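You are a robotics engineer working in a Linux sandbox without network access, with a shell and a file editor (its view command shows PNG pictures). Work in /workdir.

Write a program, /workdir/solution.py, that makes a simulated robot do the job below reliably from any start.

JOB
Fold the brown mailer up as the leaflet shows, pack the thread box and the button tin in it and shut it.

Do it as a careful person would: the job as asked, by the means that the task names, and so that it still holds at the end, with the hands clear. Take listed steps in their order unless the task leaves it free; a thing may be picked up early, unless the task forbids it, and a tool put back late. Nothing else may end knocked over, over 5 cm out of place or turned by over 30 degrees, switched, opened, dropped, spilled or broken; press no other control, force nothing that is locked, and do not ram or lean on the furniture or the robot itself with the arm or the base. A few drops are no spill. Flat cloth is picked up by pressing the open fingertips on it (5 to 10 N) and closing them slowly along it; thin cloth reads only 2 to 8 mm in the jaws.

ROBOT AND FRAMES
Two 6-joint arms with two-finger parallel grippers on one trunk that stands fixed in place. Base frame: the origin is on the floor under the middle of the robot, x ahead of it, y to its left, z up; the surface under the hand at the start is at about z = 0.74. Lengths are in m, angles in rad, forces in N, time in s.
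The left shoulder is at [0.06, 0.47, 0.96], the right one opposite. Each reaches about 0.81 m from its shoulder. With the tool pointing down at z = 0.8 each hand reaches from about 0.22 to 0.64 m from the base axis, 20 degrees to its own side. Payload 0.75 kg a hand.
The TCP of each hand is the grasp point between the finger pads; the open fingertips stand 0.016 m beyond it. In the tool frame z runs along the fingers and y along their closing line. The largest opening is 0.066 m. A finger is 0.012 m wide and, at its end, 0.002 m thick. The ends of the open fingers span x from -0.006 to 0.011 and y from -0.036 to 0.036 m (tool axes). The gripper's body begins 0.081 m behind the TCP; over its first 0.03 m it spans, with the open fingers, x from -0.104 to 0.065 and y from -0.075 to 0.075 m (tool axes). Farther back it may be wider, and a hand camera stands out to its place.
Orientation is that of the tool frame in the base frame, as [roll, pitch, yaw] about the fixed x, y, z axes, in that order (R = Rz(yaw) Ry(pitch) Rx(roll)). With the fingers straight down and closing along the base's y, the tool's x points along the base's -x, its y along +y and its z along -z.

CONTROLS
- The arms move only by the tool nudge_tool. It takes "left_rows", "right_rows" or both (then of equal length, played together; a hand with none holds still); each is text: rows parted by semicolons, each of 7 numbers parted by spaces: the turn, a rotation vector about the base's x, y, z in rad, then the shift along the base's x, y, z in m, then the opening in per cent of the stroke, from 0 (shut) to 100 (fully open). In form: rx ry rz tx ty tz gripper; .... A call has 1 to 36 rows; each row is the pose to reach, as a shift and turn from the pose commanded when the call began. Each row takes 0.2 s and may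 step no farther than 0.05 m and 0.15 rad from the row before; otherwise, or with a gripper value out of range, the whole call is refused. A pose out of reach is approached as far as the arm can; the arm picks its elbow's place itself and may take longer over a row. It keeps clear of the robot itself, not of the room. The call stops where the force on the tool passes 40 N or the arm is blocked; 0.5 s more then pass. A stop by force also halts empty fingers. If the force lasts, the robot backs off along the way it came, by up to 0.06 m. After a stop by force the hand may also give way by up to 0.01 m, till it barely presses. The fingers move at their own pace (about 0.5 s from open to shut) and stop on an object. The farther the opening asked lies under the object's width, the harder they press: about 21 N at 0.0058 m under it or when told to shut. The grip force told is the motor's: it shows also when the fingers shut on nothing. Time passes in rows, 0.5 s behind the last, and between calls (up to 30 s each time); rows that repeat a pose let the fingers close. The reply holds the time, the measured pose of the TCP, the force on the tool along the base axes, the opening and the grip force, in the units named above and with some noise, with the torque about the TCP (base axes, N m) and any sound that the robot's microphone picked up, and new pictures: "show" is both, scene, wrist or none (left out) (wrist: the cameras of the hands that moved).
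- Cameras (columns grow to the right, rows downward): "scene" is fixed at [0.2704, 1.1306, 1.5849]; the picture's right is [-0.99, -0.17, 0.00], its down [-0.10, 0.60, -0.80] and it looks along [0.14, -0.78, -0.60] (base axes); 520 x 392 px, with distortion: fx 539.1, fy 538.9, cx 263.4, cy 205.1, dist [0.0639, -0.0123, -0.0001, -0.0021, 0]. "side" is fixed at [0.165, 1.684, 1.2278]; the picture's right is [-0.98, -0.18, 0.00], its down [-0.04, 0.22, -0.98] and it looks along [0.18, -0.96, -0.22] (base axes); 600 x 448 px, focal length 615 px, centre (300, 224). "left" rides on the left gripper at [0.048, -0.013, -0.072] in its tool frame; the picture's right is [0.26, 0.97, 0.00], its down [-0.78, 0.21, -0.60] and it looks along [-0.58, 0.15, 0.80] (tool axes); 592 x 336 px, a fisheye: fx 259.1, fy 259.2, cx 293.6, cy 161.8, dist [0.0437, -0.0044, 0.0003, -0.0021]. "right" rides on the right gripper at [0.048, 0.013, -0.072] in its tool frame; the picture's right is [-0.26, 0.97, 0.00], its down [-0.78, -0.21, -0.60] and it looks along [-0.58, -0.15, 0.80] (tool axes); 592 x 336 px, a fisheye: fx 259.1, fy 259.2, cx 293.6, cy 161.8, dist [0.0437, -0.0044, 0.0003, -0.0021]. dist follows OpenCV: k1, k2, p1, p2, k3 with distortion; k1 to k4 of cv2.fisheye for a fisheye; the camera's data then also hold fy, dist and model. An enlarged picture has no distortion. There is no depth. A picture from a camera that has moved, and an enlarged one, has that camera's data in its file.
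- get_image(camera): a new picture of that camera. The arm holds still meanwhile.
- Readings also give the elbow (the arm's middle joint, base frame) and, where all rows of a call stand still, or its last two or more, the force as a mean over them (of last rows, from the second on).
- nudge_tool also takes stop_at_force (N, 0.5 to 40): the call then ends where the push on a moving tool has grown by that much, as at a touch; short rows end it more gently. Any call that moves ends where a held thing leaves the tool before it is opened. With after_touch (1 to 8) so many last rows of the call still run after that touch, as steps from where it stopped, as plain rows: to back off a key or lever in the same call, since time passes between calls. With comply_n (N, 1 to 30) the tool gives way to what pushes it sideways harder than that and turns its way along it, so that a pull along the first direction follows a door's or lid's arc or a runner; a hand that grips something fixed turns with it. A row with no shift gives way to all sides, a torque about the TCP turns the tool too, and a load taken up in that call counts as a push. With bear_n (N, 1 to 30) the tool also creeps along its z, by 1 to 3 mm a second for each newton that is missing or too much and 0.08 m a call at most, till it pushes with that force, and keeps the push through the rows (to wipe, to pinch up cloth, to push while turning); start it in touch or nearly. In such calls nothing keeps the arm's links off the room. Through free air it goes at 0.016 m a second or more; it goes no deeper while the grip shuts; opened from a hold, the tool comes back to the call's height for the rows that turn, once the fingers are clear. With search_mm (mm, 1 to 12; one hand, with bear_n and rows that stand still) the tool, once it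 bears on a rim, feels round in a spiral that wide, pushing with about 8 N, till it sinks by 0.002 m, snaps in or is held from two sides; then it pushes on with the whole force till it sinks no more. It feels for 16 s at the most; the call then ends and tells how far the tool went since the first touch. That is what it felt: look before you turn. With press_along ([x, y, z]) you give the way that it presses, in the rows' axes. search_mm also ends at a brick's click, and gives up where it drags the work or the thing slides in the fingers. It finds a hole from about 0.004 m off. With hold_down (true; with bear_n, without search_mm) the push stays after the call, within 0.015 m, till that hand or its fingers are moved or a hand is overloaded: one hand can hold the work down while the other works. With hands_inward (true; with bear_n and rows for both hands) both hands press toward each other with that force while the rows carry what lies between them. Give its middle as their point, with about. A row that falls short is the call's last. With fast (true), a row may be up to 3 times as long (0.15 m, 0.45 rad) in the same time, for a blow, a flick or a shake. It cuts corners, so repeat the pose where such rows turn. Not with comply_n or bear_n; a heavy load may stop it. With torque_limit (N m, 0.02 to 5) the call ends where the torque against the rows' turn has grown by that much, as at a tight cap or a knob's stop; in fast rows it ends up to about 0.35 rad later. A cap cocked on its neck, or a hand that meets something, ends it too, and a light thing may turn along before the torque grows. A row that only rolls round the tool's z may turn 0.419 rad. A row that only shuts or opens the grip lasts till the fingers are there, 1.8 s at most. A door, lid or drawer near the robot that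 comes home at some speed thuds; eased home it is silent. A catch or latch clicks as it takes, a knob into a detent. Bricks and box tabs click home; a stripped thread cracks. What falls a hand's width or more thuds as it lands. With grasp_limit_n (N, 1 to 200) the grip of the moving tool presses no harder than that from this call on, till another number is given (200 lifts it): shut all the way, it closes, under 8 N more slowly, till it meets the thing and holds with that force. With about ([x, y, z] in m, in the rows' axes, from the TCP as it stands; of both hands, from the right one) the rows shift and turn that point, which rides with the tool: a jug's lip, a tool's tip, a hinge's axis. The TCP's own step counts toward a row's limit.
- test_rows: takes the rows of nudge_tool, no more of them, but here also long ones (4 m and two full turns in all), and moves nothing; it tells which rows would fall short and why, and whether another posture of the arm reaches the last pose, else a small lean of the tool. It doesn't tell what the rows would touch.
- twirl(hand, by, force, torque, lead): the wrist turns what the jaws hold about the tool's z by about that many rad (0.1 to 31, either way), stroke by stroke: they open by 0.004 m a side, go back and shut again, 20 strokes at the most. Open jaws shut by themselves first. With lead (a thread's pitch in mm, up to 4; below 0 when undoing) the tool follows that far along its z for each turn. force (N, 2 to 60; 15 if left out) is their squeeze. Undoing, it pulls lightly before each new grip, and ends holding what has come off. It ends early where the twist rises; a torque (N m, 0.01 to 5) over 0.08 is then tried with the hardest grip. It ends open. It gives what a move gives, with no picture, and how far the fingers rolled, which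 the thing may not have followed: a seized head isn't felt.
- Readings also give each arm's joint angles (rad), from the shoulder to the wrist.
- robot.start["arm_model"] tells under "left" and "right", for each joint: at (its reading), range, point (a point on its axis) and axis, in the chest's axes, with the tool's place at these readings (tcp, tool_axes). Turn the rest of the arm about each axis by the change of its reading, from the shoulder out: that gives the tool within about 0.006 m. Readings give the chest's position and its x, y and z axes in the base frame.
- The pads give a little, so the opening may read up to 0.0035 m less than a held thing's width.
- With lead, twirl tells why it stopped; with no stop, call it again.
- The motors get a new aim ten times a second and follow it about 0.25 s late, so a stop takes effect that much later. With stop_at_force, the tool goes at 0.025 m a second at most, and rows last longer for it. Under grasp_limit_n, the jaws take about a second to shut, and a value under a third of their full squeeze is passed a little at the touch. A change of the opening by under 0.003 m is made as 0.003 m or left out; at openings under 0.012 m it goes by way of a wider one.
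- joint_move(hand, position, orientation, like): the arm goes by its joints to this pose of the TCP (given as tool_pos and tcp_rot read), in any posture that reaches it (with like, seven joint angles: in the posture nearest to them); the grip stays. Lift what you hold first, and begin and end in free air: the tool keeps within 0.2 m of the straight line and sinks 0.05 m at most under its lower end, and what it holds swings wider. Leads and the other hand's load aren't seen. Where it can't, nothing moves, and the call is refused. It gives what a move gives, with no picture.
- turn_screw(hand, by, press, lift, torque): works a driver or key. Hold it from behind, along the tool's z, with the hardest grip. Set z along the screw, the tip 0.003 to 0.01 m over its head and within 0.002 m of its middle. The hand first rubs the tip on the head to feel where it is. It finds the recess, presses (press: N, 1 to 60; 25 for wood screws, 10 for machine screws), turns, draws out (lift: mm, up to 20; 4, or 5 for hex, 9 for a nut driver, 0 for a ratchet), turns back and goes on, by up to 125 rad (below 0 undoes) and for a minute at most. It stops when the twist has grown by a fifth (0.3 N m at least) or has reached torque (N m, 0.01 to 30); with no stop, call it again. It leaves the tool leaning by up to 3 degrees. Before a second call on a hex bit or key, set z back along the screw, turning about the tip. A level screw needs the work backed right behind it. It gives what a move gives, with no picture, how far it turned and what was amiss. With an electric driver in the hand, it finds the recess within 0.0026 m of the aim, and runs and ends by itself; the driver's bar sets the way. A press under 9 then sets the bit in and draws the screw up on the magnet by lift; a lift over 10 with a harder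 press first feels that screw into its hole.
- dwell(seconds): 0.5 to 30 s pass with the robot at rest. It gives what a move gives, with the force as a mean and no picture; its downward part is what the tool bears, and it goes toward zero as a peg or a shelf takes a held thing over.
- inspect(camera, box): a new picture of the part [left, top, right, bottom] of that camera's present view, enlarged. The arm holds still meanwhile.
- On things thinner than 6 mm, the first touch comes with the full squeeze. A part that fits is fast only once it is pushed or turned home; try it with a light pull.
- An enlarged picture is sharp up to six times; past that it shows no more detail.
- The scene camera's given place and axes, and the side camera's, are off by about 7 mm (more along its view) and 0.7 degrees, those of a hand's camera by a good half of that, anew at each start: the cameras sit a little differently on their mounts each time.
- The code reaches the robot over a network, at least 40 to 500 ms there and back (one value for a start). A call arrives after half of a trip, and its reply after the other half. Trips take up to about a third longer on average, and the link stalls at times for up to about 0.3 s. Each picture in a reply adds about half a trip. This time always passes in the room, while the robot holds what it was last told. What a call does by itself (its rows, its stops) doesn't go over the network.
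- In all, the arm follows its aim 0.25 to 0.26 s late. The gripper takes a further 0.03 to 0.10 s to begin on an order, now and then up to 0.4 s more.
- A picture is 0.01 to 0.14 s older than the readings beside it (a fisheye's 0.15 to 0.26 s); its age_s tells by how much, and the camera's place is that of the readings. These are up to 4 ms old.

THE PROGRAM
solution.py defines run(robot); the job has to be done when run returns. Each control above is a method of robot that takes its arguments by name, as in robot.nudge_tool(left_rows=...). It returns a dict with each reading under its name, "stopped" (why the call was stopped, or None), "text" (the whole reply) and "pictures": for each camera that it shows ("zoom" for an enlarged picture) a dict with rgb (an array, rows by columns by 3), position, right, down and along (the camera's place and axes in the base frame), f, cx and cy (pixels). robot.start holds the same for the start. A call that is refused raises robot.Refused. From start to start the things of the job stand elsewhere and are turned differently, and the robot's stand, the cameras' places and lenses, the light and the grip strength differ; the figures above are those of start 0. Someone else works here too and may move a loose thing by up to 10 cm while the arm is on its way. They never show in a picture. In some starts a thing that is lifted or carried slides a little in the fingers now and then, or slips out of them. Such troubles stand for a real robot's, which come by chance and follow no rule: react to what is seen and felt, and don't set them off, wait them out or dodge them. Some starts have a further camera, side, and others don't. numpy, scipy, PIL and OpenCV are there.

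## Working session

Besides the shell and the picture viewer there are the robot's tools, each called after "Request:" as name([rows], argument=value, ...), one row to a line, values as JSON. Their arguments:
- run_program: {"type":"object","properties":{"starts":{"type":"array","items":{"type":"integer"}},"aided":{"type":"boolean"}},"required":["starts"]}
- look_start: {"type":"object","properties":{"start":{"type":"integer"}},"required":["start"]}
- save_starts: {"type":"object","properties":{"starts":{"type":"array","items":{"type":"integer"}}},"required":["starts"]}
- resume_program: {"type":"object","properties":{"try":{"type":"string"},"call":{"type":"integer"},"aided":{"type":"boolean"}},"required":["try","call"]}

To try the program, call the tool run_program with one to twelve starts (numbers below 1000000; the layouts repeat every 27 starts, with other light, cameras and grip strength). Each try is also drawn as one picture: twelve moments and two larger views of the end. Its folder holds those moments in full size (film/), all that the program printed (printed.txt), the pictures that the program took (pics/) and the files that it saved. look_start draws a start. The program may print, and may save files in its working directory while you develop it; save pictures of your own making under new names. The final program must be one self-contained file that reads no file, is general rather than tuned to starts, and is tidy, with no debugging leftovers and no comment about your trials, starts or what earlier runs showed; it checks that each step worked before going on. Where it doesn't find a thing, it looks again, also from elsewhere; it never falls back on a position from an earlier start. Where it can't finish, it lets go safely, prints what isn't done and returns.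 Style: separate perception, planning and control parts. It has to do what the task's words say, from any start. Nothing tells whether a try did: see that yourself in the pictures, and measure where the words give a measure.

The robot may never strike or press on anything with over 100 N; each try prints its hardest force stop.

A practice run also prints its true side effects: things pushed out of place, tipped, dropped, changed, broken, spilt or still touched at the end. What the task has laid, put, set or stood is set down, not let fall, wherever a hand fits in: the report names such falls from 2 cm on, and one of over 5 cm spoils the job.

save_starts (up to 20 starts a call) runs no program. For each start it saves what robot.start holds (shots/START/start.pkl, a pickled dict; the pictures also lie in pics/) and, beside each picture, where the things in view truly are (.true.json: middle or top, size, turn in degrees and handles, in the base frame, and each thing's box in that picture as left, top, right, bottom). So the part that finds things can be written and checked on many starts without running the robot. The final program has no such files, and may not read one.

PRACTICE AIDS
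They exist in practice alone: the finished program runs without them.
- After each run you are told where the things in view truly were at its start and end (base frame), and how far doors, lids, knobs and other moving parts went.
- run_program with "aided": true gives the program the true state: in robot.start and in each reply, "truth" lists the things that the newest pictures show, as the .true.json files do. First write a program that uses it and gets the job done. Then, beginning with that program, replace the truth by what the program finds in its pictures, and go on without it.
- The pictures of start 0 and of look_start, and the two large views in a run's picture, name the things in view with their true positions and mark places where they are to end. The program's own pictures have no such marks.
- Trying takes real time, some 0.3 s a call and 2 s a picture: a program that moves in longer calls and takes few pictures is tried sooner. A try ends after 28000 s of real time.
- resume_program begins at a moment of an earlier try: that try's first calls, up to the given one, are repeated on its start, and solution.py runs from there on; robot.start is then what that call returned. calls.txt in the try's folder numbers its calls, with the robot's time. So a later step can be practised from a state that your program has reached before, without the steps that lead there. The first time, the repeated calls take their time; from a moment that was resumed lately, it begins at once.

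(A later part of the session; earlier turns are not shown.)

```bash
cd /workdir; cat src/a_geometry.py src/b_models.py
```

```text
"""Fold a roll-end mailer, pack the thread box and the button tin in it and shut it."""
from functools import partial

import cv2
import numpy as np
from scipy.ndimage import map_coordinates
from scipy.optimize import least_squares
from scipy.spatial import cKDTree
from scipy.spatial.transform import Rotation

# ---------------------------------------------------------------- geometry

MM = 0.001
TABLE_Z = 0.74
SIDES = {"left": 1, "right": -1}
UP = np.array([0.0, 0.0, 1.0])


class Failure(Exception):
    """A step of the job could not be done."""


class Stopped(Failure):
    """A move ended before its last row."""


def unit(v):
    v = np.asarray(v, float)
    return v / np.linalg.norm(v, axis=-1, keepdims=True)


def rot(vector):
    """Rotation matrix of a rotation vector."""
    x, y, z = vector
    angle = np.sqrt(x * x + y * y + z * z)
    if angle < 1e-12:
        return np.eye(3)
    k = np.array([[0, -z, y], [z, 0, -x], [-y, x, 0]]) / angle
    return np.eye(3) + np.sin(angle) * k + (1 - np.cos(angle)) * (k @ k)


def rotvec(matrix):
    return Rotation.from_matrix(matrix).as_rotvec()


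def pose(rotation=np.eye(3), position=(0, 0, 0)):
    out = np.eye(4)
    out[:3, :3], out[:3, 3] = rotation, position
    return out


def twist(x):
    """Pose from a rotation vector followed by a shift."""
    return pose(rot(x[:3]), x[3:6])


def inverse(frame):
    return pose(frame[:3, :3].T, -frame[:3, :3].T @ frame[:3, 3])


def apply(frame, points):
    return np.asarray(points) @ frame[:3, :3].T + frame[:3, 3]


def turn_about(point, vector):
    rotation = rot(vector)
    return pose(rotation, point - rotation @ point)


def shifted(frame, shift):
    return pose(frame[:3, :3], frame[:3, 3] + shift)


def between(a, b, part):
    turn = rotvec(b[:3, :3] @ a[:3, :3].T)
    return pose(rot(turn * part) @ a[:3, :3], a[:3, 3] + (b[:3, 3] - a[:3, 3]) * part)


def flat_pose(x, y, yaw, z):
    return pose(rot(UP * yaw), (x, y, z))


def wrap(angle):
    return (angle + np.pi) % (2 * np.pi) - np.pi


DOWN = np.diag([-1.0, 1.0, -1.0])


def attitude(lean=(0, 0), spin=0):
    """Tool rotation, in degrees: fingers down with the camera toward -x, spun about the
    vertical, then leaned so that the wrist goes toward the vector `lean`."""
    return rot(np.cross(UP, np.radians([*lean, 0]))) @ rot(UP * np.radians(spin)) @ DOWN

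# ---------------------------------------------------------------- models

CARD = 3 * MM
OPENING = 0.066
FULL_GRIP = 200  # the grasp limit that is none
TIP = np.array([2.5, 0, 17]) * MM  # middle between the fingertips, in the tool frame


class Panel:
    """A stiff panel of the blank. The mailer's frame has its origin in the middle of the
    floor panel, x toward the lid and y to the left; a positive angle folds a panel up."""

    def __init__(self, parent, pivot, outward, outline, creases):
        self.parent = parent
        self.pivot = np.append(pivot, 0) * MM
        self.outward = np.append(outward, 0).astype(float)
        self.axis = np.cross(self.outward, UP)
        self.outline = np.c_[outline, np.zeros(len(outline))] * MM
        self.creases = creases  # indices of the outline's sides that are no cut edges


def mailer_panels():
    def both(half):
        return half + [(x, -y) for x, y in half[::-1]]

    def across(half):
        return half + [(-x, y) for x, y in half[::-1]]

    panels = {
        "floor": Panel(None, (0, 0), (0, 0), both([(-51.5, 88.2), (51.5, 88.2)]), {0, 1, 2, 3}),
        "front": Panel("floor", (-51.5, 0), (-1, 0),
                       both([(-101, 3), (-104, 8), (-110.5, 10), (-110.5, 85.5), (-51.5, 85.5)]), {3, 4, 5}),
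        "back": Panel("floor", (51.5, 0), (1, 0), both([(51.5, 85.5), (110.4, 85.5)]), {0, 1, 2, 3}),
        "lid": Panel("back", (110.4, 0), (1, 0), both([(110.4, 77.5), (210.2, 77.5)]), {0, 1, 2, 3}),
        "tuck": Panel("lid", (210.2, 0), (1, 0),
                      both([(210.2, 72.7), (241, 72.6), (249.5, 70.9), (256.4, 66), (261.2, 59), (262.9, 51)]), {11}),
    }
    ear = [(55, 84.8), (55, 128.5), (58.5, 132), (93, 132), (107, 108), (108.5, 84.8)]
    wing = [(113.5, 76.8), (113.8, 83), (119.6, 97.3), (135, 112.8), (155, 126.6), (186, 126.6), (203.7, 76.8)]
    for side, s in SIDES.items():
        def add(name, parent, y, outline, creases):
            panels[f"{side} {name}"] = Panel(parent, (0, s * y), (0, s), [(a, s * b) for a, b in outline], creases)

        add("outer", "floor", 88.2, across([(53, 88.2), (53, 147.2)]), {1, 3})
        add("top", f"{side} outer", 147.2, across([(49, 147.2), (49, 154.2)]), {1, 3})
        add("inner", f"{side} top", 154.2, across([(49, 154.2), (46, 211.3), (10, 211.3), (10, 214.3)]), {2, 3, 4, 7})
        add("front ear", "front", 84.8, [(-a, b) for a, b in ear], {5})
        add("back ear", "back", 84.8, ear, {5})
        add("wing", "lid", 76.8, wing, {6})
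    return panels


PANELS = mailer_panels()


def panel_frames(angles):
    """Where each panel's part of the flat blank has gone, for crease angles in degrees."""
    frames = {}
    for name, panel in PANELS.items():
        if panel.parent is None:
            frames[name] = np.eye(4)
        else:
            turn = turn_about(panel.pivot, panel.axis * np.radians(angles.get(name, 0.0)))
            frames[name] = frames[panel.parent] @ turn
    return frames


def cut_edge_samples(spacing=4 * MM):
    """Points along the cut edges of the flat blank, their outward normals and their panels."""
    points, normals, names = [], [], []
    for name, panel in PANELS.items():
        ring = panel.outline
        sense = np.sign(np.cross(ring, np.roll(ring, -1, 0))[:, 2].sum())
        for i, (a, b) in enumerate(zip(ring, np.roll(ring, -1, 0))):
            count = int(np.linalg.norm(b - a) / spacing)
            if i in panel.creases or count < 2:
                continue
            points += [a + (b - a) * (k + 0.5) / count for k in range(count)]
            normals += [sense * np.cross(unit(b - a), UP)] * count
            names += [name] * count
    return np.array(points), np.array(normals), np.array(names)


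def inside_outline(outline, points):
    x, y = points[..., 0, None], points[..., 1, None]
    (x0, y0), (x1, y1) = outline[:, :2].T, np.roll(outline, -1, 0)[:, :2].T
    crosses = ((y0 > y) != (y1 > y)) & (x < x0 + (y - y0) * (x1 - x0) / (y1 - y0 + 1e-15))
    return crosses.sum(-1) % 2 == 1


def panel_distance(name, frame, points):
    """Distance of points from a panel whose part of the flat blank has gone to `frame`."""
    local, ring = apply(inverse(frame), points), PANELS[name].outline[:, :2]
    sides, offsets = np.roll(ring, -1, 0) - ring, local[:, None, :2] - ring
    along = np.clip((offsets * sides).sum(-1) / (sides ** 2).sum(-1), 0, 1)
    aside = np.linalg.norm(offsets - along[..., None] * sides, axis=-1).min(1) * ~inside_outline(ring, local)
    return np.hypot(aside, local[:, 2]) - CARD / 2


def blank_border():
    """Samples of the flat blank's outer border, on its upper face."""
    points, normals, _ = cut_edge_samples()
    free = ~np.any([inside_outline(p.outline, points + 5 * MM * normals) for p in PANELS.values()], axis=0)
    return points[free] + UP * CARD / 2, normals[free]


def finger_border():
    """Points and tangents of the open fingers' ends, as the hand's own camera sees them."""
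    near, far, outer = np.array([[7.5, 33.3, 17.2], [-2.4, 33.3, 17.2], [7.5, 35.5, 17.2]]) * MM
    up_outer, up_far = np.array([0.208, 0.41, -1]), np.array([-0.348, 0.093, -1])
    rise, part = np.arange(3, 36, 2)[:, None] * MM, np.linspace(0.2, 0.8, 6)[:, None]
    points = np.vstack([outer + rise * up_outer, near + part * (far - near), far + rise * up_far])
    tangents = unit(np.vstack([0 * rise - up_outer, 0 * part + far - near, 0 * rise + up_far]))
    mirror = np.array([1, -1, 1])
    return np.vstack([points, points * mirror]), np.vstack([tangents, -tangents * mirror])


def frustum(low, high):
    """A lattice through a solid between two rectangles, each (height behind the fingertips,
    least x, most x, least y, most y) in mm, in the axes of the tool."""
    def spread(a, b):
        return np.linspace(a, b, int(abs(b - a) / 18) + 2)

    points = []
    for height in spread(low[0], high[0]):
        _, x0, x1, y0, y1 = np.add(low, np.subtract(high, low) * (height - low[0]) / (high[0] - low[0]))
        points += [(x, y, -height) for x in spread(x0, x1) for y in spread(y0, y1)]
    return np.array(points) * MM


FINGER = np.vstack([frustum((0, -5, 5, 0, 2.5), (62, -28, 18, 6, 27)), frustum((70, -26, 16, 6, 27), (80, -23, 14, 6, 27))])
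PALM = np.vstack([frustum((86, -30, 25, -76, 76), (116, -30, 25, -76, 76)), frustum((130, -37, 28, -26, 26), (225, -37, 28, -28, 28)),
                  frustum((113, -112, -64, -22, 22), (158, -102, -32, -22, 22)), frustum((80, 38, 64, -25, 25), (105, 25, 60, -25, 25))])


def hand_points(tip, width):
    finger = FINGER + [0, width / 2, 0]
    return apply(tip, np.vstack([finger, finger * [1, -1, 1], PALM]))


def platform_distance(points):
    """Distance of points from the robot's own platform, which overhangs the table."""
    return np.hypot(np.maximum(points[:, 0] - 0.175, 0), np.maximum(points[:, 2] - 0.835, 0)).min()


class Mailer:
    """What is known of the mailer: its place and its creases' angles."""

    def __init__(self, frame):
        self.frame, self.angles = frame, dict.fromkeys(PANELS, 0.0)

    def tool(self, point, lean=(0, 0), spin=0, finger=0.0):
        """A tool pose from a point in mm and an attitude in the mailer's frame; the point
        is that of the spot `finger` mm along the closing line from between the fingertips."""
        return self.frame @ pose(attitude(lean, spin), np.asarray(point, float) * MM) @ pose(position=(0, -finger * MM, 0))

    def moved_with(self, name, before, after):
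        """A mailer whose frame has moved as a panel does between two sets of angles."""
        return Mailer(self.frame @ panel_frames(after)[name] @ inverse(panel_frames(before)[name]))

    def distance(self, points):
        frames = panel_frames(self.angles)
        return np.min([panel_distance(name, self.frame @ frames[name], points) for name in PANELS], axis=0)


class Good:
    """A thing to pack. Its frame is in the middle of its underside, with x along its length."""

    def __init__(self, name, size, round_):
        self.name, self.size, self.round = name, np.array(size) * MM, round_
        self.frame = None

    def corners(self):
        return np.array([(x, y, z) for x in (-0.5, 0, 0.5) for y in (-0.5, 0.5) for z in (0, 1)]) * self.size

    def fills(self, width):
        return abs(width - self.size[1]) < 5 * MM


class Kinematics:
    """One arm's six joints. Poses are those of the TCP as the motors read it."""

    JOINTS = [0, 1, 3, 4, 5, 6]

    def __init__(self, start, side):
        model = start["arm_model"][side]
        axes, origin = np.array(start["chest axes"]), np.array(start["chest position"])
        self.home = np.array(model["at"])[self.JOINTS]
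        self.limits = np.array(model["range"])[self.JOINTS]
        self.points = np.array(model["point"])[self.JOINTS] @ axes + origin
        self.axes = unit(np.array(model["axis"])[self.JOINTS] @ axes)
        rotation = Rotation.from_matrix((np.array(model["tool_axes"]) @ axes).T).as_matrix()
        self.tool = pose(rotation, np.array(model["tcp"]) @ axes + origin)
        self.upright, self.points, self.axes = self.chain(np.zeros(6))
        self.tool, self.home = self.upright, np.zeros(6)
        self.shoulder, elbow, wrist = self.points[[1, 2, 4]]
        self.upper, self.fore = np.linalg.norm(elbow - self.shoulder), np.linalg.norm(wrist - elbow)
        self.crook = np.arctan2(*(elbow - self.shoulder)[[0, 2]])
        self.wrist = apply(inverse(self.upright), wrist)

    def chain(self, joints):
        frame, points, axes = np.eye(4), [], []
        for point, axis, angle in zip(self.points, self.axes, joints - self.home):
            points.append(apply(frame, point))
            axes.append(frame[:3, :3] @ axis)
            frame = frame @ turn_about(point, axis * angle)
        return frame @ self.tool, np.array(points), np.array(axes)

    def forward(self, joints):
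        return self.chain(joints)[0]

    def jacobian(self, joints):
        tool, points, axes = self.chain(joints)
        return np.vstack([np.cross(axes, tool[:3, 3] - points).T, axes.T])

    def solve(self, tool):
        """Joint angles for a pose, elbow up and wrist bent down; None if it is too far."""
        reach = apply(tool, self.wrist) - self.shoulder
        span = np.linalg.norm(reach)
        if not 0.1 < span < self.upper + self.fore - 2 * MM:
            return None
        azimuth, dip = np.arctan2(reach[1], reach[0]), np.arccos(reach[2] / span)
        upper = dip - np.arccos((self.upper ** 2 + span ** 2 - self.fore ** 2) / (2 * self.upper * span))
        fore = dip + np.arccos((self.fore ** 2 + span ** 2 - self.upper ** 2) / (2 * self.fore * span))
        rest = (rot(UP * azimuth) @ rot([0, fore, 0])).T @ tool[:3, :3] @ self.upright[:3, :3].T
        roll, bend = np.arctan2(rest[1, 2], rest[0, 2]), np.arccos(np.clip(rest[2, 2], -1, 1))
        spin = np.arctan2(rest[2, 1], -rest[2, 0])
        sense = np.sign(self.axes[:, 2])
        return np.array([sense[0] * azimuth, upper - self.crook, fore - upper + self.crook,
                         sense[3] * roll, bend, sense[5] * spin])

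    def margin(self, joints):
        """How far a posture is from the joints' ends and from a straight wrist or elbow."""
        if joints is None:
            return -1.0
        ends = min((joints - self.limits[:, 0]).min(), (self.limits[:, 1] - joints).min())
        return min(ends, joints[4] - 0.08, joints[2] - self.crook - 0.15)
```

```bash
cd /workdir; cat src/c_perception.py src/d_planning.py
```

```text
# ---------------------------------------------------------------- perception

class Picture:
    """A camera picture with its lens; `frame` is the best known pose of the camera."""

    def __init__(self, data, frame=None):
        self.rgb = cv2.GaussianBlur(np.asarray(data["rgb"], np.float32), (0, 0), 0.6)
        self.told = pose(np.array([data["right"], data["down"], data["along"]], float).T, data["position"])
        self.told[:3, :3] = Rotation.from_matrix(self.told[:3, :3]).as_matrix()
        self.frame = self.told if frame is None else frame
        self.focal = np.array([data["f"], data.get("fy", data["f"])])
        self.centre = np.array([data["cx"], data["cy"]])
        self.model, self.dist = data.get("model"), data.get("dist")
        self.bright = self.rgb.max(2)
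        self.warmth = self.rgb[..., 0] - self.rgb[..., 2]

    def lens(self, points):
        """Pixels of points given in the camera's axes."""
        d = self.dist
        if self.model == "fisheye":
            radius = np.maximum(np.linalg.norm(points[..., :2], axis=-1), 1e-9)
            angle = np.minimum(np.arctan2(radius, points[..., 2]), 1.5)
            a2 = angle ** 2
            xy = points[..., :2] * (angle * (1 + a2 * (d[0] + a2 * (d[1] + a2 * (d[2] + a2 * d[3])))) / radius)[..., None]
        else:
            xy = np.clip(points[..., :2] / np.maximum(points[..., 2:], 1e-3), -1.5, 1.5)
            if d is not None:
                x, y, r2 = xy[..., 0], xy[..., 1], (xy ** 2).sum(-1)
                k = 1 + r2 * (d[0] + r2 * (d[1] + r2 * d[4]))
                xy = np.stack([x * k + 2 * d[2] * x * y + d[3] * (r2 + 2 * x * x),
                               y * k + d[2] * (r2 + 2 * y * y) + 2 * d[3] * x * y], -1)
        return xy * self.focal + self.centre

    def project(self, points):
        return self.lens(apply(inverse(self.frame), points))

    def shows(self, pixels, border=3):
        height, width = self.bright.shape
        within = (pixels > border).all(-1) & (pixels < np.array([width, height]) - 1 - border).all(-1)
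        if self.model == "fisheye":
            within &= np.linalg.norm(pixels - self.centre, axis=-1) < 0.485 * width
        return within


def sample(image, pixels):
    return map_coordinates(image, [pixels[..., 1], pixels[..., 0]], order=1, mode="nearest")


def image_normals(picture, view, points, tangents):
    """Pixels of points on an edge, seen through `view`, and the edge's normals there."""
    pixels = picture.lens(apply(view, points))
    along = unit(picture.lens(apply(view, points + 0.5 * MM * tangents)) - pixels)
    return pixels, np.stack([-along[:, 1], along[:, 0]], 1)


def peak_of(scores, steps):
    """Place and height of each row's highest score."""
    rows, k = np.arange(len(scores)), scores.argmax(1).clip(1, scores.shape[1] - 2)
    before, top, after = scores[rows, k - 1], scores[rows, k], scores[rows, k + 1]
    part = np.clip(0.5 * (before - after) / np.minimum(before - 2 * top + after, -1e-6), -1, 1)
    return steps[k] + part * (steps[1] - steps[0]), top * (before > 0) * (after > 0)


MOUNT_SPREAD = np.array([0.005] * 3 + [0.004] * 3)


def find_mount(picture, mount):
    """The hand camera's place on the tool, from the open fingers in its picture.
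    Returns the place and a square root of its information, or None."""
    points, tangents = finger_border()
    view = inverse(mount)
    pixels, normals = image_normals(picture, view, points, tangents)
    dark = np.minimum(picture.bright, 140)
    shifts = np.stack(np.meshgrid(*[np.arange(-36.0, 37)] * 2), -1).reshape(-1, 1, 2)
    target = pixels.copy()
    for finger in np.split(np.arange(len(points)), 2):
        at, out = pixels[finger] + shifts, 3 * normals[finger]
        target[finger] += shifts[(sample(dark, at + out) - sample(dark, at - out)).sum(1).argmax()]

    def seen(x):
        return picture.lens(apply(inverse(mount @ twist(x)), points))

    fit = least_squares(lambda x: np.r_[(seen(x) - target).ravel() / 4, x / MOUNT_SPREAD],
                        np.zeros(6), x_scale=MOUNT_SPREAD)
    for reach in (6, 3, 2):
        pixels, normals = image_normals(picture, inverse(mount @ twist(fit.x)), points, tangents)
        steps = np.arange(-reach, reach + 0.1, 0.25)
        line = pixels[:, None] + steps[:, None] * normals[:, None]
        offset, height = peak_of(sample(picture.bright, line + normals[:, None])
                                 - sample(picture.bright, line - normals[:, None]), steps)
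        good, target = height > 25, pixels + offset[:, None] * normals
        fit = least_squares(lambda x: np.r_[((seen(x) - target) * normals).sum(1)[good] / 1.2, x / MOUNT_SPREAD],
                            fit.x, x_scale=MOUNT_SPREAD, loss="soft_l1")
    if good.sum() < 55 or np.median(np.abs(fit.fun[:-6])) > 0.6:
        return None
    return mount @ twist(fit.x), np.linalg.cholesky(fit.jac.T @ fit.jac).T


BORDER, BORDER_NORMALS = blank_border()


def card_evidence(picture, points):
    """Near 1 where the picture shows card, near -1 where it shows the table, else 0."""
    pixels = picture.project(points)
    rgb = np.stack([sample(picture.rgb[..., k], pixels) for k in range(3)], -1)
    bright = rgb.max(-1) + 1
    evidence = np.clip(((rgb[..., 0] - rgb[..., 2]) / bright - 0.08) / 0.15, -1, 1)
    return evidence * (bright > 70) * picture.shows(pixels)


def search_blank(pictures, centre, reach, yaws):
    """Best place of the flat blank on the table near `centre`, and its score up to 1."""
    cell, half = 3 * MM, 0.29
    steps = np.arange(-reach - half, reach + half, cell)
    grid = np.stack([*np.meshgrid(centre[0] + steps, centre[1] + steps, indexing="ij"),
                     np.full((len(steps),) * 2, TABLE_Z + CARD)], -1)
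    evidence = np.mean([card_evidence(p, grid) for p in pictures], axis=0).astype(np.float32)
    size, best = int(2 * half / cell), (-1.0, None)
    for yaw in yaws:
        pattern = np.zeros((size, size), np.float32)
        for depth in (-14, -7, 7, 14):
            spots = (BORDER - depth * MM * BORDER_NORMALS) @ rot(UP * yaw).T
            np.add.at(pattern, tuple(np.round((spots[:, :2] + half) / cell).astype(int).T), np.sign(depth))
        scores = cv2.matchTemplate(evidence, pattern, cv2.TM_CCORR) / (4 * len(BORDER))
        i, j = np.unravel_index(scores.argmax(), scores.shape)
        if scores[i, j] > best[0]:
            best = scores[i, j], flat_pose(*grid[i, j, :2] + half, yaw, TABLE_Z + CARD / 2)
    return best[1], best[0]


def fit_blank(picture, mailer):
    """The camera's pose in the mailer's frame, from the flat blank's border.
    Returns the pose and its covariance (as a twist in the camera's axes), or None."""
    camera = inverse(mailer) @ picture.frame
    tangents = np.cross(BORDER_NORMALS, UP)
    for reach in (14, 9, 5, 3, 2):
        pixels, normals = image_normals(picture, inverse(camera), BORDER, tangents)
        outward = picture.lens(apply(inverse(camera), BORDER + MM * BORDER_NORMALS)) - pixels
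        normals *= np.sign((outward * normals).sum(1))[:, None]
        steps = np.arange(-reach, reach + 0.1, 0.5)
        line, n = pixels[:, None] + steps[:, None] * normals[:, None], normals[:, None]
        card_to_table = ((sample(picture.warmth, line - 3 * n) > 25) & (sample(picture.warmth, line + 3 * n) < 12)
                         & (sample(picture.bright, line + 3 * n) > 70))
        offset, height = peak_of((sample(picture.warmth, line - n) - sample(picture.warmth, line + n)) * card_to_table, steps)
        good = (height > 15) & picture.shows(pixels)
        if good.sum() < 50:
            return None
        target = pixels + offset[:, None] * normals

        def misses(x):
            seen = picture.lens(apply(inverse(camera @ twist(x)), BORDER[good]))
            return ((seen - target[good]) * normals[good]).sum(1)

        fit = least_squares(misses, np.zeros(6), loss="cauchy", f_scale=max(0.5, reach / 6), x_scale=[0.1] * 3 + [0.02] * 3)
        camera = camera @ twist(fit.x)
    if np.median(np.abs(fit.fun)) > 0.6:
        return None
    return camera, np.linalg.inv(fit.jac.T @ fit.jac + 1e-3 * np.eye(6))


def calibrate(hands, views, mailers):
    """Fit the arms' joint offsets, the cameras' mounts and the places of the blank to the
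    views, each a tuple (side, joints, index of the blank's place, camera pose, covariance).
    Updates the hands and returns the places and each view's miss."""
    slack = np.diag(np.square([0.003] * 3 + [0.0008] * 3))
    weights = [np.linalg.cholesky(np.linalg.inv(view[4] + slack)).T for view in views]
    sides = list(hands)

    def unpack(x):
        arms = {side: x[12 * i:12 * i + 12] for i, side in enumerate(sides)}
        places = [shifted(m @ twist([0, 0, p[2], p[0], p[1], 0]), UP * (TABLE_Z + CARD / 2 + x[24] - m[2, 3]))
                  for m, p in zip(mailers, x[25:].reshape(-1, 3))]
        return arms, places

    def misses(x):
        arms, places = unpack(x)
        out = []
        for (side, joints, place, camera, _), weight in zip(views, weights):
            hand, arm = hands[side], arms[side]
            model = hand.kinematics.forward(joints + arm[:6]) @ hand.seen_mount @ twist(arm[6:])
            miss = inverse(places[place] @ camera) @ model
            out.append(weight @ np.r_[rotvec(miss[:3, :3]), miss[:3, 3]])
        for side, arm in arms.items():
            out += [arm[:6] / [0.012, 0.012, 0.012, 0.04, 0.04, 0.04], hands[side].mount_weight @ arm[6:]]
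        return np.concatenate(out + [x[24:25] / 0.003, x[25:] / 0.2])

    fit = least_squares(misses, np.zeros(25 + 3 * len(mailers)), loss="soft_l1", f_scale=2.0, x_scale=0.01)
    arms, places = unpack(fit.x)
    for side, arm in arms.items():
        hands[side].offsets, hands[side].mount = arm[:6], hands[side].seen_mount @ twist(arm[6:])
    return places, np.linalg.norm(fit.fun[:6 * len(views)].reshape(-1, 6), axis=1)


# ---------------------------------------------------------------- planning

def survey_poses(hand, mailer):
    """Poses that show the blank to a hand's camera from differing postures."""
    spot = apply(mailer, [0.03, 0.03 * SIDES[hand.side], 0])
    way = spot - hand.kinematics.shoulder
    facing = rot(UP * np.arctan2(way[1], way[0]))
    poses = []
    for back, aside, spin, distance in [(10, 0, 0, 0.14), (35, -20, 60, 0.12), (0, 15, 100, 0.11),
                                        (35, 0, 0, 0.09), (30, 25, -50, 0.12), (5, -20, -100, 0.11)]:
        for more in range(0, 60, 5):
            rotation = facing @ attitude((-back - more, aside), spin)
            tip = pose(rotation, spot - rotation[:, 2] * (distance + more * MM))
            if hand.margin(tip) > 0.1 and tip[2, 3] > TABLE_Z + 0.06:
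                poses.append(tip)
                break
    return poses


def drawn_back(tip, distance):
    return shifted(tip, -distance * tip[:3, 2])


def ease(hand, way):
    """How safely a hand can follow straight lines through the poses; below 0 it cannot."""
    tips = [between(a, b, part) for a, b in zip(way, way[1:]) for part in (0, 0.25, 0.5, 0.75)] + [way[-1]]
    rows = [hand.joints_for(tip) for tip in tips]
    margin = min(hand.kinematics.margin(joints) for joints in rows)
    if margin < 0 or np.abs(np.diff(rows + rows[-1:], axis=0)).max() > 0.7:
        return -1.0
    return min(margin, 10 * min(platform_distance(hand_points(tip, OPENING)) for tip in tips) - 0.01)


def easiest(options, rate, enough=0.15):
    """The first option that rates well enough, else the best."""
    best = (0.0, None)
    for option in options:
        rating = rate(option)
        if rating >= enough:
            return option
        best = max(best, (rating, option), key=lambda pair: pair[0])
    if best[1] is None:
        raise Failure("a place is out of the hand's reach")
    return best[1]


def arm_solid(hand, joints):
    """Points of a hand and its forearm, and their radii."""
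    tip, axes = hand.tip_at(joints), hand.kinematics.chain(joints)[1]
    points = np.vstack([hand_points(tip, hand.grip * OPENING / 100), apply(tip, hand.load)])
    forearm = np.linspace(axes[2], axes[4], 10)
    return np.vstack([points, forearm]), np.r_[np.zeros(len(points)), np.full(len(forearm), 0.04)]


def clearance(hand, joints, mailer, other):
    """The least distance of an arm from the mailer, the other arm, the platform and low things on the table."""
    (points, radii), (others, other_radii) = arm_solid(hand, joints), arm_solid(other, other.aim)
    gaps, nearest = cKDTree(others).query(points)
    return min((mailer.distance(points) - radii).min(), (gaps - radii - other_radii[nearest]).min(),
               platform_distance(points), points[:, 2].min() - TABLE_Z - 0.02)


def rest_pose(hand):
    side = SIDES[hand.side]
    return pose(attitude(spin=-30 * side), (0.34, 0.33 * side, 0.98))


def watch_pose(hand, mailer):
    """A pose beside the mailer from which the hand's camera sees all of it."""
    side, (x, y) = SIDES[hand.side], mailer.frame[:2, 3]
    return pose(attitude((0, 15 * side), -50 * side), (np.clip(x - 0.05, 0.28, 0.34), y + 0.2 * side, TABLE_Z + 0.225))


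def way_down(mailer, hold):
    """Poses that bring the fingertips down on the flat card at a spot, with a lean and a spin."""
    over = mailer.tool((*hold[0], 12), *hold[1:])
    return [shifted(drawn_back(over, 0.04), 0.03 * UP), over, shifted(over, -9 * MM * UP)]


def drag_hold(hand, mailer, target):
    holds = [((25, v), (0, lean), -90) for lean in (0, 15, 30) for v in (0, 35)]
    return easiest(holds, lambda hold: min(ease(hand, way_down(m, hold)) for m in (mailer, Mailer(target))))


def choose_grasp(hand, good):
    """A grasp across a good, leaning if it can as the hand must lean in the mailer."""
    grasps = [good.frame @ pose(rot(UP * np.radians(turn)) @ attitude((-lean, 0), 180), 7 * MM * UP)
              for lean in (17, 9, 0) for turn in range(0, 360, 30 if good.round else 180)]
    return easiest(grasps, lambda grasp: ease(hand, [shifted(grasp, 0.08 * UP), grasp]), 0.25)


def work_places(blank):
    """Where the mailer is to lie for prising up its front wall, for the work on its flat sides and for
    the rest: clear of the platform, the table's edge and the tray, and within both hands' reach."""
    x, z = blank[0, 3], blank[2, 3]
    near = max(0.355, x - 0.03)
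    return [flat_pose(max(0.355, x + 0.035), 0.215, 0, z), flat_pose(near, 0.215, 0, z), flat_pose(near, 0.095 - (near - 0.355) / 2, 0, z)]


def lies_at(mailer, place, distance, degrees):
    offset = inverse(place) @ mailer.frame
    return np.linalg.norm(offset[:2, 3]) < distance and abs(rotvec(offset[:3, :3])[2]) < np.radians(degrees)


def behind_back_wall(angle, radius, v, gap):
    """A point in mm behind the back wall or the lid, when these stand at that angle."""
    sine, cosine = np.sin(np.radians(angle)), np.cos(np.radians(angle))
    return 51.5 + radius * cosine + gap * sine, v, radius * sine - gap * cosine


def plan_travel(hand, tip, mailer, other):
    """Postures through which a hand gets to a pose, by the joints' direct ways, without touching anything."""
    side, here = SIDES[hand.side], hand.goal
    aside = [shifted(end, shift) for shift in ([0, 0, 0.06], [0, 0.08 * side, 0.06], [0, 0.15 * side, 0.12]) for end in (here, tip)]
    pairs = list(zip(aside[::2], aside[1::2]))
    routes = [()] + [(via,) for via in aside] + pairs + [(rest_pose(hand),)] + [(a, rest_pose(hand), b) for a, b in pairs]
    routes = [[hand.joints_for(stop) for stop in (*route, tip)] for route in routes]
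    routes = [route for route in routes if min(map(hand.kinematics.margin, route)) > 0]

    def room(route):
        return min(clearance(hand, joints, mailer, other)
                   for a, b in zip([hand.aim] + route, route) for joints in np.linspace(a, b, int(np.abs(b - a).max() / 0.1) + 3))

    if not routes:
        raise Failure(f"the {hand.side} hand cannot reach {np.round(tip[:3, 3], 2)}")
    at_ends = min(clearance(hand, joints, mailer, other) for joints in (hand.aim, routes[0][-1]))
    return easiest(routes, lambda route: 1 + room(route), 1 + min(0.015, at_ends - 2 * MM))


EAR_ATTITUDES = {"left back ear": ((-18, 47), -180), "right back ear": ((-12, -47), 0),
                 "left front ear": ((15, 45), -180), "right front ear": ((12, -47), 210)}
```

```bash
cd /workdir; cat src/e_control.py; cat dev.py build.py dry.py
```

```text
# ---------------------------------------------------------------- control: the arms

FRICTION = np.array([3, 13, 11, 6, 8, 8]) * 1e-3  # how far each joint trails its command, rad
STIFFNESS = np.array([45, 265, 227, 10.4, 37, 10.4])  # N m a radian
MOST_TRIM = np.array([0.08, 0.03, 0.03, 0.2, 0.08, 0.08])  # as much as some 10 N at the fingertips need
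ROW_TIME = 0.2


def step_length(a, b):
    """The step between two poses, as a part of the longest that a row may take."""
    return max(np.linalg.norm((b - a)[:3, 3]) / 0.048, np.linalg.norm(rotvec(b[:3, :3] @ a[:3, :3].T)) / 0.145)


def short_steps(commands, steps):
    """The steps (for each hand a pose and a grip), with the too long ones split."""
    out = []
    for step in steps:
        parts = int(max(step_length(commands[hand], step[hand][0]) for hand in step)) + 1
        out += [{hand: (between(commands[hand], goal, (i + 1) / parts), grip) for hand, (goal, grip) in step.items()}
                for i in range(parts)]
        commands = {hand: goal for hand, (goal, _) in step.items()}
    return out


class Hand:
    """One arm. Poses given to it are true poses of the point between the fingertips."""

    def __init__(self, side, start):
        self.side = side
        self.kinematics = Kinematics(start, side)
        self.offsets, self.trim, self.heading = np.zeros(6), np.zeros(6), np.zeros(6)
        self.push, self.pushing_finger = np.zeros(3), 0
        self.load = np.zeros((0, 3))  # points of what the hand carries
        self.read(start)
        self.aim, self.grip = self.joints.copy(), 100.0
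        self.told_mount = inverse(self.kinematics.forward(self.joints)) @ Picture(start["pictures"][side]).told
        self.mount = self.seen_mount = self.told_mount
        self.mount_weight = np.diag(1 / MOUNT_SPREAD)
        self.command = self.kinematics.forward(self.joints + self.sag(self.joints))

    def read(self, reply):
        self.joints = np.array(reply[f"{self.side}_joint angles"])[Kinematics.JOINTS]
        self.width = reply[f"{self.side}_gripper_width"]
        self.force = np.array(reply[f"{self.side}_ft_force"])

    def tip_at(self, joints):
        return self.kinematics.forward(joints + self.offsets) @ pose(position=TIP)

    def joints_for(self, tip):
        joints = self.kinematics.solve(tip @ pose(position=-TIP))
        return None if joints is None else joints - self.offsets

    def margin(self, tip):
        return self.kinematics.margin(self.joints_for(tip))

    @property
    def tip(self):
        return self.tip_at(self.joints)

    @property
    def goal(self):
        return self.tip_at(self.aim)

    @property
    def camera(self):
        return self.kinematics.forward(self.joints + self.offsets) @ self.mount

    def sag(self, joints):
        """What to add to the joints' command against their sagging under the arm's weight."""
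        upper, fore = np.sin(joints[1] + self.kinematics.crook), np.sin(joints[1] + joints[2])
        return -np.array([0, 0.012 * upper + 0.009 * fore, 0.007 * fore, 0, 0, 0])

    def strain(self, joints):
        """What to add to the joints' command so that the pushing finger exerts its push."""
        lever = self.kinematics.forward(joints)[:3, :3] @ (TIP + [0, self.pushing_finger * self.width / 2, 0])
        return self.kinematics.jacobian(joints).T @ np.r_[self.push, np.cross(lever, self.push)] / STIFFNESS

    def command_for(self, joints):
        """Take `joints` as the next aim; the pose to command for it, leading each joint by its friction."""
        self.heading = np.clip(self.heading + (joints - self.aim) / (0.03 if self.push.any() else 0.003), -1, 1)
        self.aim = joints
        return self.kinematics.forward(joints + self.sag(joints) + self.strain(joints) + self.trim + FRICTION * self.heading)

    def rows(self, steps):
        """The text of one call's rows, from pairs of a pose to command and a grip."""
        begin, self.command = self.command, steps[-1][0]
        rows = [(*rotvec(c[:3, :3] @ begin[:3, :3].T), *(c - begin)[:3, 3], grip) for c, grip in steps]
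        return ";".join(" ".join(f"{x:.6f}" for x in row) for row in rows)

    def halted(self):
        """A stop has made the measured pose the commanded one."""
        self.aim, self.command = self.joints.copy(), self.kinematics.forward(self.joints)
        self.trim, self.push = np.zeros(6), np.zeros(3)

    def correct(self, bearing=None, gain=0.8):
        """Trim the command by what the hand misses of its aim, except along the direction it bears on."""
        miss = self.aim - self.joints
        if bearing is not None:
            tip, goal = self.tip, self.goal
            level = self.joints_for(shifted(goal, bearing * (bearing @ (tip - goal)[:3, 3])))
            miss = miss if level is None else level - self.joints
        overshot = (miss * self.heading < 0) & (np.abs(miss) > 0.002)
        self.heading = np.where(overshot, -np.sign(self.heading), self.heading)
        self.trim = np.clip(self.trim + gain * miss * np.where(overshot, 0.5, 1), -MOST_TRIM, MOST_TRIM)

    def row_counts(self, tips, speed):
        counts = []
        for a, b in zip([self.goal, *tips], tips):
            turn = np.linalg.norm(rotvec(b[:3, :3] @ a[:3, :3].T))
            way = max(np.linalg.norm((b - a)[:3, 3]), turn * 0.1)
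            counts.append(max(1, int(np.ceil(max(way / (speed * ROW_TIME), turn / 0.1) - 0.01))))
        return counts

    def line(self, tips, speed=0.1):
        """Joint angles, row by row, along straight lines through the poses."""
        rows = [self.joints_for(between(a, b, (k + 1) / count))
                for a, b, count in zip([self.goal, *tips], tips, self.row_counts(tips, speed)) for k in range(count)]
        if min(self.kinematics.margin(joints) for joints in rows) < 0:
            raise Failure(f"the {self.side} hand cannot reach {np.round(tips[-1][:3, 3], 3)}")
        return rows

    def swing(self, postures):
        """Joint angles, row by row, on the joints' direct ways through the postures."""
        rows = []
        for a, b in zip([self.aim] + postures, postures):
            rates = [self.kinematics.jacobian(joints) @ (b - a) for joints in np.linspace(a, b, 5)]
            count = int(max(max(np.linalg.norm(r[:3]) / 0.033, np.linalg.norm(r[3:]) / 0.11) for r in rates)) + 1
            rows += list(np.linspace(a, b, count + 1)[1:])
        return rows


class Arms:
    """Both arms and the cameras."""

    def __init__(self, robot):
        self.robot = robot
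        self.hands = {side: Hand(side, robot.start) for side in SIDES}
        self.left, self.right = self.hands["left"], self.hands["right"]
        self.fixed = {name: np.eye(4) for name in ("scene", "side") if name in robot.start["pictures"]}
        self.reply, self.clicks = None, 0

    def take(self, reply):
        self.reply = reply
        self.clicks += "click" in (reply.get("heard") or "")
        for hand in self.hands.values():
            hand.read(reply)

    def anchor(self, hand, command=None):
        """Make the commanded pose known by giving it outright."""
        hand.command = hand.command_for(hand.aim) if command is None else command
        like = np.insert(hand.kinematics.solve(hand.command), 2, 0.0)
        self.take(self.robot.joint_move(hand=hand.side, position=hand.command[:3, 3].tolist(), like=like.tolist(),
                                        orientation=Rotation.from_matrix(hand.command[:3, :3]).as_euler("xyz").tolist()))

    def play(self, paths, grips=None, **options):
        """Run rows of joint angles; `paths` maps hands to their rows, `grips` gives a grip for each row."""
        steps = []
        for k in range(max(len(path) for path in paths.values())):
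            for hand in paths if grips is not None else ():
                hand.grip = grips[k]
            steps.append({hand: (hand.command_for(path[min(k, len(path) - 1)]), hand.grip) for hand, path in paths.items()})
        while steps:
            steps = short_steps({hand: hand.command for hand in steps[0]}, steps)
            rows = {f"{hand.side}_rows": hand.rows([step[hand] for step in steps[:36]]) for hand in steps[0]}
            self.take(self.robot.nudge_tool(**rows, **options))
            stopped, done = self.reply["stopped"] or "", 36
            if "left the tool" in stopped:
                done = int(stopped.split("row ")[1].split()[0])
                steps = self.take_up(steps, done)
            elif stopped or "out of reach" in self.reply["text"]:
                for hand in self.hands.values():
                    hand.halted()
                raise Stopped(stopped or "a hand could not follow its way")
            else:
                steps = steps[done:]

    def take_up(self, steps, done):
        """Card that slides between the fingers stops a call and resets both hands' commands: restore
        them, and give the steps that remain."""
        idle = {hand: (hand.command, hand.grip) for hand in self.hands.values() if hand not in steps[0]}
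        for hand in idle:
            hand.command = hand.kinematics.forward(hand.joints)
        for hand, (command, _) in steps[done - 1].items():
            self.anchor(hand, command)
        return [{**step, **idle} for step in steps[done:] or steps[-1:]]

    def move(self, hand, *tips, speed=0.1, widths=None, **options):
        """Go along straight lines through the poses, with the fingers `widths` apart at them."""
        grips = None
        if widths is not None:
            ends = np.cumsum([0, *hand.row_counts(tips, speed)])
            grips = np.interp(np.arange(ends[-1]) + 1, ends, [hand.grip, *(100 * np.array(widths) / OPENING)]).clip(0, 100)
        self.play({hand: hand.line(tips, speed)}, grips, **options)

    def other(self, hand):
        return self.right if hand is self.left else self.left

    def travel(self, hand, tip, mailer):
        """Go to a pose through free air."""
        hand.trim, hand.push = np.zeros(6), np.zeros(3)
        self.play({hand: hand.swing(plan_travel(hand, tip, mailer, self.other(hand)))})

    def set_grip(self, hand, width, **options):
        hand.grip = float(np.clip(100 * width / OPENING, 0, 100))
        self.play({hand: [hand.aim] * 3}, **options)

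    def settle(self, hand, tolerance=2 * MM):
        """In free air, trim the command until the hand is where it is aimed."""
        for _ in range(2):
            if np.linalg.norm((hand.tip - hand.goal)[:3, 3]) < tolerance:
                break
            hand.correct()
            self.play({hand: [hand.aim]})

    def press(self, hand, force, finger=0, aside=0):
        """Bear down where the hand stands with about that force, and push with the vector `aside`."""
        hand.push, hand.pushing_finger = aside - UP * force, finger
        hand.heading = np.clip(hand.strain(hand.aim) / FRICTION, -1, 1)
        self.play({hand: [hand.aim] * 2})

    def wait(self, seconds):
        self.take(self.robot.dwell(seconds=seconds))

    def look(self, name):
        picture = Picture(self.robot.get_image(camera=name)["pictures"][name])
        if name in self.hands:
            hand = self.hands[name]
            picture.frame = hand.camera
        else:
            picture.frame = picture.told @ self.fixed[name]
        return picture



# ---- development harness
import pickle, zlib, base64, json, traceback
np.set_printoptions(precision=1, suppress=True, linewidth=200)
class Spy:
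    def __init__(s, robot, calls=0): s._r=robot; s.start=robot.start; s.Refused=robot.Refused; s.calls=calls; s.log=[]; s.obs=[]; s.truth={}; s.arms=None; s.t=0; s._t(robot.start)
    def _t(s,r):
        s.t=r.get('t',s.t)
        for t in r.get('truth',[]): s.truth[t['name'].replace('brown mailer ','')]=dict(t,call=s.calls)
    def __getattr__(s,n):
        f=getattr(s._r,n)
        def g(**kw):
            r=f(**kw); s.calls+=1; s._t(r)
            e=dict(call=s.calls,fn=n,kw={k:v for k,v in kw.items() if not k.endswith('rows')},moved=[k[:-5] for k in kw if k.endswith('rows')],r={k:v for k,v in r.items() if k!='pictures'},
                   where=[(x.name,x.lineno) for x in traceback.extract_stack()[-8:-1]])
            if s.arms:
                e['hands']={k:dict(aim=h.aim.copy(),cmd=h.command.copy(),heading=h.heading.copy(),trim=h.trim.copy(),offsets=h.offsets.copy(),mount=h.mount.copy(),joints=h.joints.copy(),grip=h.grip) for k,h in s.arms.hands.items()}
                e['frame']=s.job.mailer.frame
            s.log.append(e)
            if r.get('heard'): say('  [%d] heard %s'%(s.calls,r['heard']))
            if r.get('stopped'): say('  [%d] stop %s'%(s.calls,r['stopped'][:50]))
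            return r
        return g
LOG=[]
def say(*a): LOG.append(' '.join(map(str,a)))
def checkpoint(job,name):
    A=job.arms; sp=A.robot; r=A.reply; A.robot=A.reply=None
    class P(pickle.Pickler):
        def reducer_override(s,o):
            if isinstance(o,type) and o.__name__ in CLASSES: return str,('@'+o.__name__,)
            if type(o).__name__ in CLASSES and not isinstance(o,type): return dict,(),None,None,iter([('@',type(o).__name__)]+list(o.__dict__.items()))
            return NotImplemented
    with open(f'ck_{name}.pkl','wb') as f: P(f).dump((sp.calls,job))
    A.robot,A.reply=sp,r
CLASSES=('Job','Arms','Hand','Kinematics','Mailer','Good','Skills')
def loadobj(o,seen=None):
    seen={} if seen is None else seen
    if isinstance(o,(dict,list)) and id(o) in seen: return seen[id(o)]
    if isinstance(o,dict) and '@' in o:
        x=seen[id(o)]=object.__new__(globals()[o['@']]); x.__dict__.update({k:loadobj(v,seen) for k,v in o.items() if k!='@'}); return x
    if isinstance(o,dict): x=seen[id(o)]={}; x.update({k:loadobj(v,seen) for k,v in o.items()}); return x
    if isinstance(o,list): return [loadobj(v,seen) for v in o]
    return o
def begin(robot):
    if STATE:
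        calls,o=pickle.loads(zlib.decompress(base64.b64decode(STATE))); job=loadobj(o); sp=Spy(robot,calls); job.arms.robot=sp
    else:
        sp=Spy(robot); job=Job(sp); job.cams={c:{k:v for k,v in d.items() if k!='rgb'} for c,d in robot.start['pictures'].items() if c in('scene','side')}; job.at=0
    sp.arms=job.arms; sp.job=job; return job
def sh(k): return ''.join(w[0] for w in k.split()).upper() if ' ' in k else k
TN={n:n+' wall' for n in('front','back','left outer','right outer','left inner','right inner')}
TN.update({'left top':'left wall top','right top':'right wall top','left wing':'left lid wing','right wing':'right lid wing','tuck':'tuck flap'})
def fing(job,hand,tag=''):
    Mi=inverse(job.mailer.frame); w=hand.width/2+.0003
    f=lambda T:' '.join('(%.0f %.0f %.0f)'%tuple(p) for p in apply(Mi@T,[[0,w,0],[0,-w,0]] if w>.002 else [[0,0,0]])*1000)
    say(' ',hand.side[0],tag,f(hand.tip),'miss (%.0f %.0f %.0f)'%tuple(Mi[:3,:3]@(hand.tip-hand.goal)[:3,3]*1000),'w%.1f'%(hand.width*1000),'F(%.0f %.0f %.0f)'%tuple(Mi[:3,:3]@hand.force))
def zoom(job,c,half=.24,at=(0,0,.05)):
    p=Picture(dict(job.cams[c],rgb=np.zeros((4,4,3)))); P=apply(job.mailer.frame,at); px=p.project(P); r=p.focal[0]*half/np.linalg.norm(P-p.frame[:3,3])
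    W,H=(520,392) if c=='scene' else (600,448)
    b=[int(max(0,px[0]-r)),int(max(0,px[1]-r*.75)),int(min(W,px[0]+r)),int(min(H,px[1]+r*.75))]
    return job.arms.robot.inspect(camera=c,box=b)['pictures']['zoom']
def fresh(job,c0): return {k:t for k,t in job.arms.robot.truth.items() if t['call']>c0}
def angles_of(T): return {n:T[TN.get(n,n)]['now'] for n in PANELS if TN.get(n,n) in T}
def line(T,only=None):
    m=T.get('brown mailer')
    return ('(%.0f %.0f %.0f y%.0f t%.0f) '%(*np.array(m['centre'])*1000,m['yaw']+90,m['tilt']) if m else '(?) ')+' '.join('%s=%.0f'%(sh(n),a) for n,a in angles_of(T).items() if (only is None and abs(a)>2) or (only and only(n,a)))
def snap(job,cams=('side','scene'),half=.17,at=(0,0,.05),tag=''):
    c0=job.arms.robot.calls
    for c in cams:
        if c in job.cams: zoom(job,c,half,at)
    say('  S[%d]'%job.arms.robot.calls,tag,line(fresh(job,c0)))
def jpeg(a): return cv2.imencode('.png',np.asarray(a,np.uint8))[1].tobytes()
look0=Arms.look
def look(self,name):
    raw={}; P=Picture.__init__
    def init(s,data,frame=None): raw.update(data); P(s,data,frame)
    Picture.__init__=init
    try: p=look0(self,name)
    finally: Picture.__init__=P
    p.raw=dict(raw,rgb=jpeg(raw['rgb']),name=name); return p
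Arms.look=look
def record(job,pictures,kind,changed,T):
    sp=job.arms.robot
    sp.obs.append(dict(call=sp.calls,kind=kind,changed=changed,step=job.at,frame=job.mailer.frame.copy(),angles=dict(job.mailer.angles),truth=T,holder=job.holder and job.holder.side,
        pics=[(p.raw,p.frame) for p in pictures],hands={k:(h.joints.copy(),h.width,h.offsets) for k,h in job.arms.hands.items()}))
def true_measure(job,pictures,changed):
    sp=job.arms.robot; c0=sp.calls-2*len(pictures)-1; M=job.mailer
    c0=min([e['call'] for e in sp.log if e['fn']=='get_image'][-len(pictures):])-1
    zoom(job,'scene'); T=fresh(job,c0)
    if 'brown mailer' not in T and 'side' in job.cams: zoom(job,'side'); T=fresh(job,c0)
    record(job,pictures,'mailer',changed,T)
    say(' O[%d]'%sp.calls,line(T,lambda n,a:abs(a-M.angles[n])>2 or n in changed))
    m=T.get('brown mailer')
    if m: M.frame=flat_pose(*m['centre'][:2],np.radians(m['yaw']+90),M.frame[2,3])
    elif 'lid' in T and T['lid']['now']>80: pass
    M.angles.update(angles_of(T))
def true_find(job,good):
    sp=job.arms.robot; c0=sp.calls; p=job.arms.look('right'); sp.get_image(camera='scene'); T=fresh(job,c0); record(job,[p],'good',good.name,T)
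    t=sp.truth.get(good.name)
    good.frame=flat_pose(*t['centre'][:2],np.radians(t['yaw']),t['centre'][2]-good.size[2]/2)
    say(' G[%d]'%sp.calls,good.name,'' if good.name in T else 'stale',np.array(t['centre'])*1000,t['yaw'],t['tilt'],job.place_in_mailer(good))
if not hasattr(Job,'measure') or TRUE: Job.measure=true_measure
if not hasattr(Job,'find') or TRUE: Job.find=true_find
def go(job,last=99):
    if job.places is None: job.survey(); job.observe()
    for k,s in enumerate(job.steps()):
        if job.at<=k<=last:
            job.at=k; checkpoint(job,'%02d'%k); say('#%d [%d] t%.0f %s'%(k,job.arms.robot.calls,job.arms.robot.t,s[0])); job.carry_out(*s); job.at=k+1
def run(robot):
    job=begin(robot); out='DONE'
    try: experiment(job)
    except Exception as e: out='FAILURE %r %s'%(e,[(f.name,f.lineno) for f in traceback.extract_tb(e.__traceback__)][2:]); say(out)
    checkpoint(job,'end'); pickle.dump(job.arms.robot.log,open('log.pkl','wb')); pickle.dump(job.arms.robot.obs,open('obs.pkl','wb'))
    open('say.txt','w').write('\n'.join(LOG)+'\n'); print('step',job.at,out[:200])
import sys,glob,zlib,base64,pickle
# build.py final | build.py exp.py [checkpoint.pkl] [-t (truth in place of perception)]
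true='-t' in sys.argv; a=[x for x in sys.argv if x!='-t']
src=''.join(open(f).read() for f in sorted(glob.glob('src/*.py')))
if a[1]!='final':
    st=''
    if len(a)>2:
        b=open(a[2],'rb').read(); st=base64.b64encode(zlib.compress(b)).decode(); print('resume at call',pickle.loads(b)[0])
    src+='\nTRUE=%r\nSTATE=%r\n'%(true,st)+open('dev.py').read()+open(a[1]).read()
compile(src,'solution.py','exec')
open('solution.py','w').write(src.rstrip()+'\n')
# dry.py layouts... [-f] [-v]: kinematic dry run of the whole job with ideal outcomes; prints tight joint margins and close approaches
from sim import *
import sys, inspect as I
EXPECT={'prise_front':{'front':20},'fold_front':{'front':82},'lift_back':{'back':48},'fold_back':{'back':80},'nudge_back':{'back':83},'fold_tuck':{'tuck':62},'shut_lid':{'lid':90,'tuck':90}}
def wrapskill(n):
    f=getattr(Skills,n)
    def g(s,hand,*a):
        r=f(s,hand,*a); A=s.mailer.angles; A.update(EXPECT.get(n,{})); d=hand.side
        if n=='raise_side': A.update({d+' outer':48,d+' top':3,d+' inner':5})
        if n=='fold_wing': A[d+' wing']=88
        if n=='stroke_side' and (d=='left' or '-e' not in sys.argv): s.arms.clicks+=1
        if n=='stroke_side': A['back']=89
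        if n=='put_in': a[0].frame=s.mailer.frame@pose(position=(0,-.022,0))
        if n=='push_left': JOB.goods[0].frame=s.mailer.frame@pose(position=(0,.044,0))
        return r
    setattr(Skills,n,g)
for n in [*EXPECT,'raise_side','fold_wing','stroke_side','put_in','push_left']: wrapskill(n)
class Fake:
    calls=0; Refused=Exception; t=0
    def __init__(s,st): s.start=st
    def rep(s):
        r={'stopped':None,'text':''}
        for k,h in JOB.arms.hands.items():
            w=h.grip*OPENING/100
            if w==0 and len([f for f in I.stack(0) if f.function=='pick_up']): w=[f for f in I.stack(0) if f.function=='pick_up'][0].frame.f_locals['good'].size[1]
            r[k+'_joint angles']=np.insert(h.aim,2,0); r[k+'_gripper_width']=max(w,.002); r[k+'_ft_force']=[0,0,0]; r[k+'_grip_force']=0
        return r
    def __getattr__(s,n): return lambda **kw: s.rep()
Arms.look=lambda s,n:None; Job.measure=lambda *a:None; Job.find=lambda *a:None
play0=Arms.play; T=[0]; SEEN={}
def play(self,paths,grips=None,**kw):
    st=[f for f in I.stack(0)[1:] if f.function not in('move','set_grip','press','settle','follow','pinch','touch_down','slip_under','g')]
    tr=st[0].function=='travel'; where=[f for f in st if f.function!='travel'][0]; M=JOB.mailer
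    for h,p in paths.items():
        o=self.other(h); m=min(h.kinematics.margin(q) for q in p); T[0]+=.2*len(p)+.8
        sub=p[::max(1,len(p)//5)]+p[-1:]; c={}; g=99
        if '-c' in sys.argv:
            g=min(hand_gap((h.side,h.tip_at(q),h.grip*.66),(o.side,o.goal,o.grip*.66)) for q in sub)
            for q in sub:
                for k,d in contacts(h.side,h.tip_at(q),h.grip*.66,M.frame,M.angles,4).items():
                    if k[0][0]!='f' or '-f' in sys.argv or tr: c[k]=min(d,c.get(k,99))
        if m<.1 or g<15 or c: print(' ',JOB.at,where.function,where.lineno,'T' if tr else '',h.side,'margin %.2f gap %.0f'%(m,g),fmt(c))
    play0(self,paths,grips,**kw)
Arms.play=play
for n in [int(a) for a in sys.argv[1:] if a[0]!='-']:
    t=shot_truth(n); JOB=job=Job(Fake(shot(n))); m=t['brown mailer']; job.mailer.frame=place(*m['centre'][:2],m['yaw']+90); job.places=work_places(job.mailer.frame); T[0]=0
    for g in job.goods: x=t[g.name]; g.frame=flat_pose(*x['centre'][:2],np.radians(x['yaw']),.744)
    for h in job.arms.hands.values(): h.aim=h.joints=h.joints_for(rest_pose(h)); h.command=h.kinematics.forward(h.aim)
    try:
        job.at=-1; job.observe()
        for job.at,s in enumerate(job.steps()): job.carry_out(*s)
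        print(n,'done %.0f s'%T[0])
    except Failure as e:
        import traceback; print(n,'FAILURE step',job.at,e,[(f.name,f.lineno) for f in traceback.extract_tb(e.__traceback__)][2:])
```

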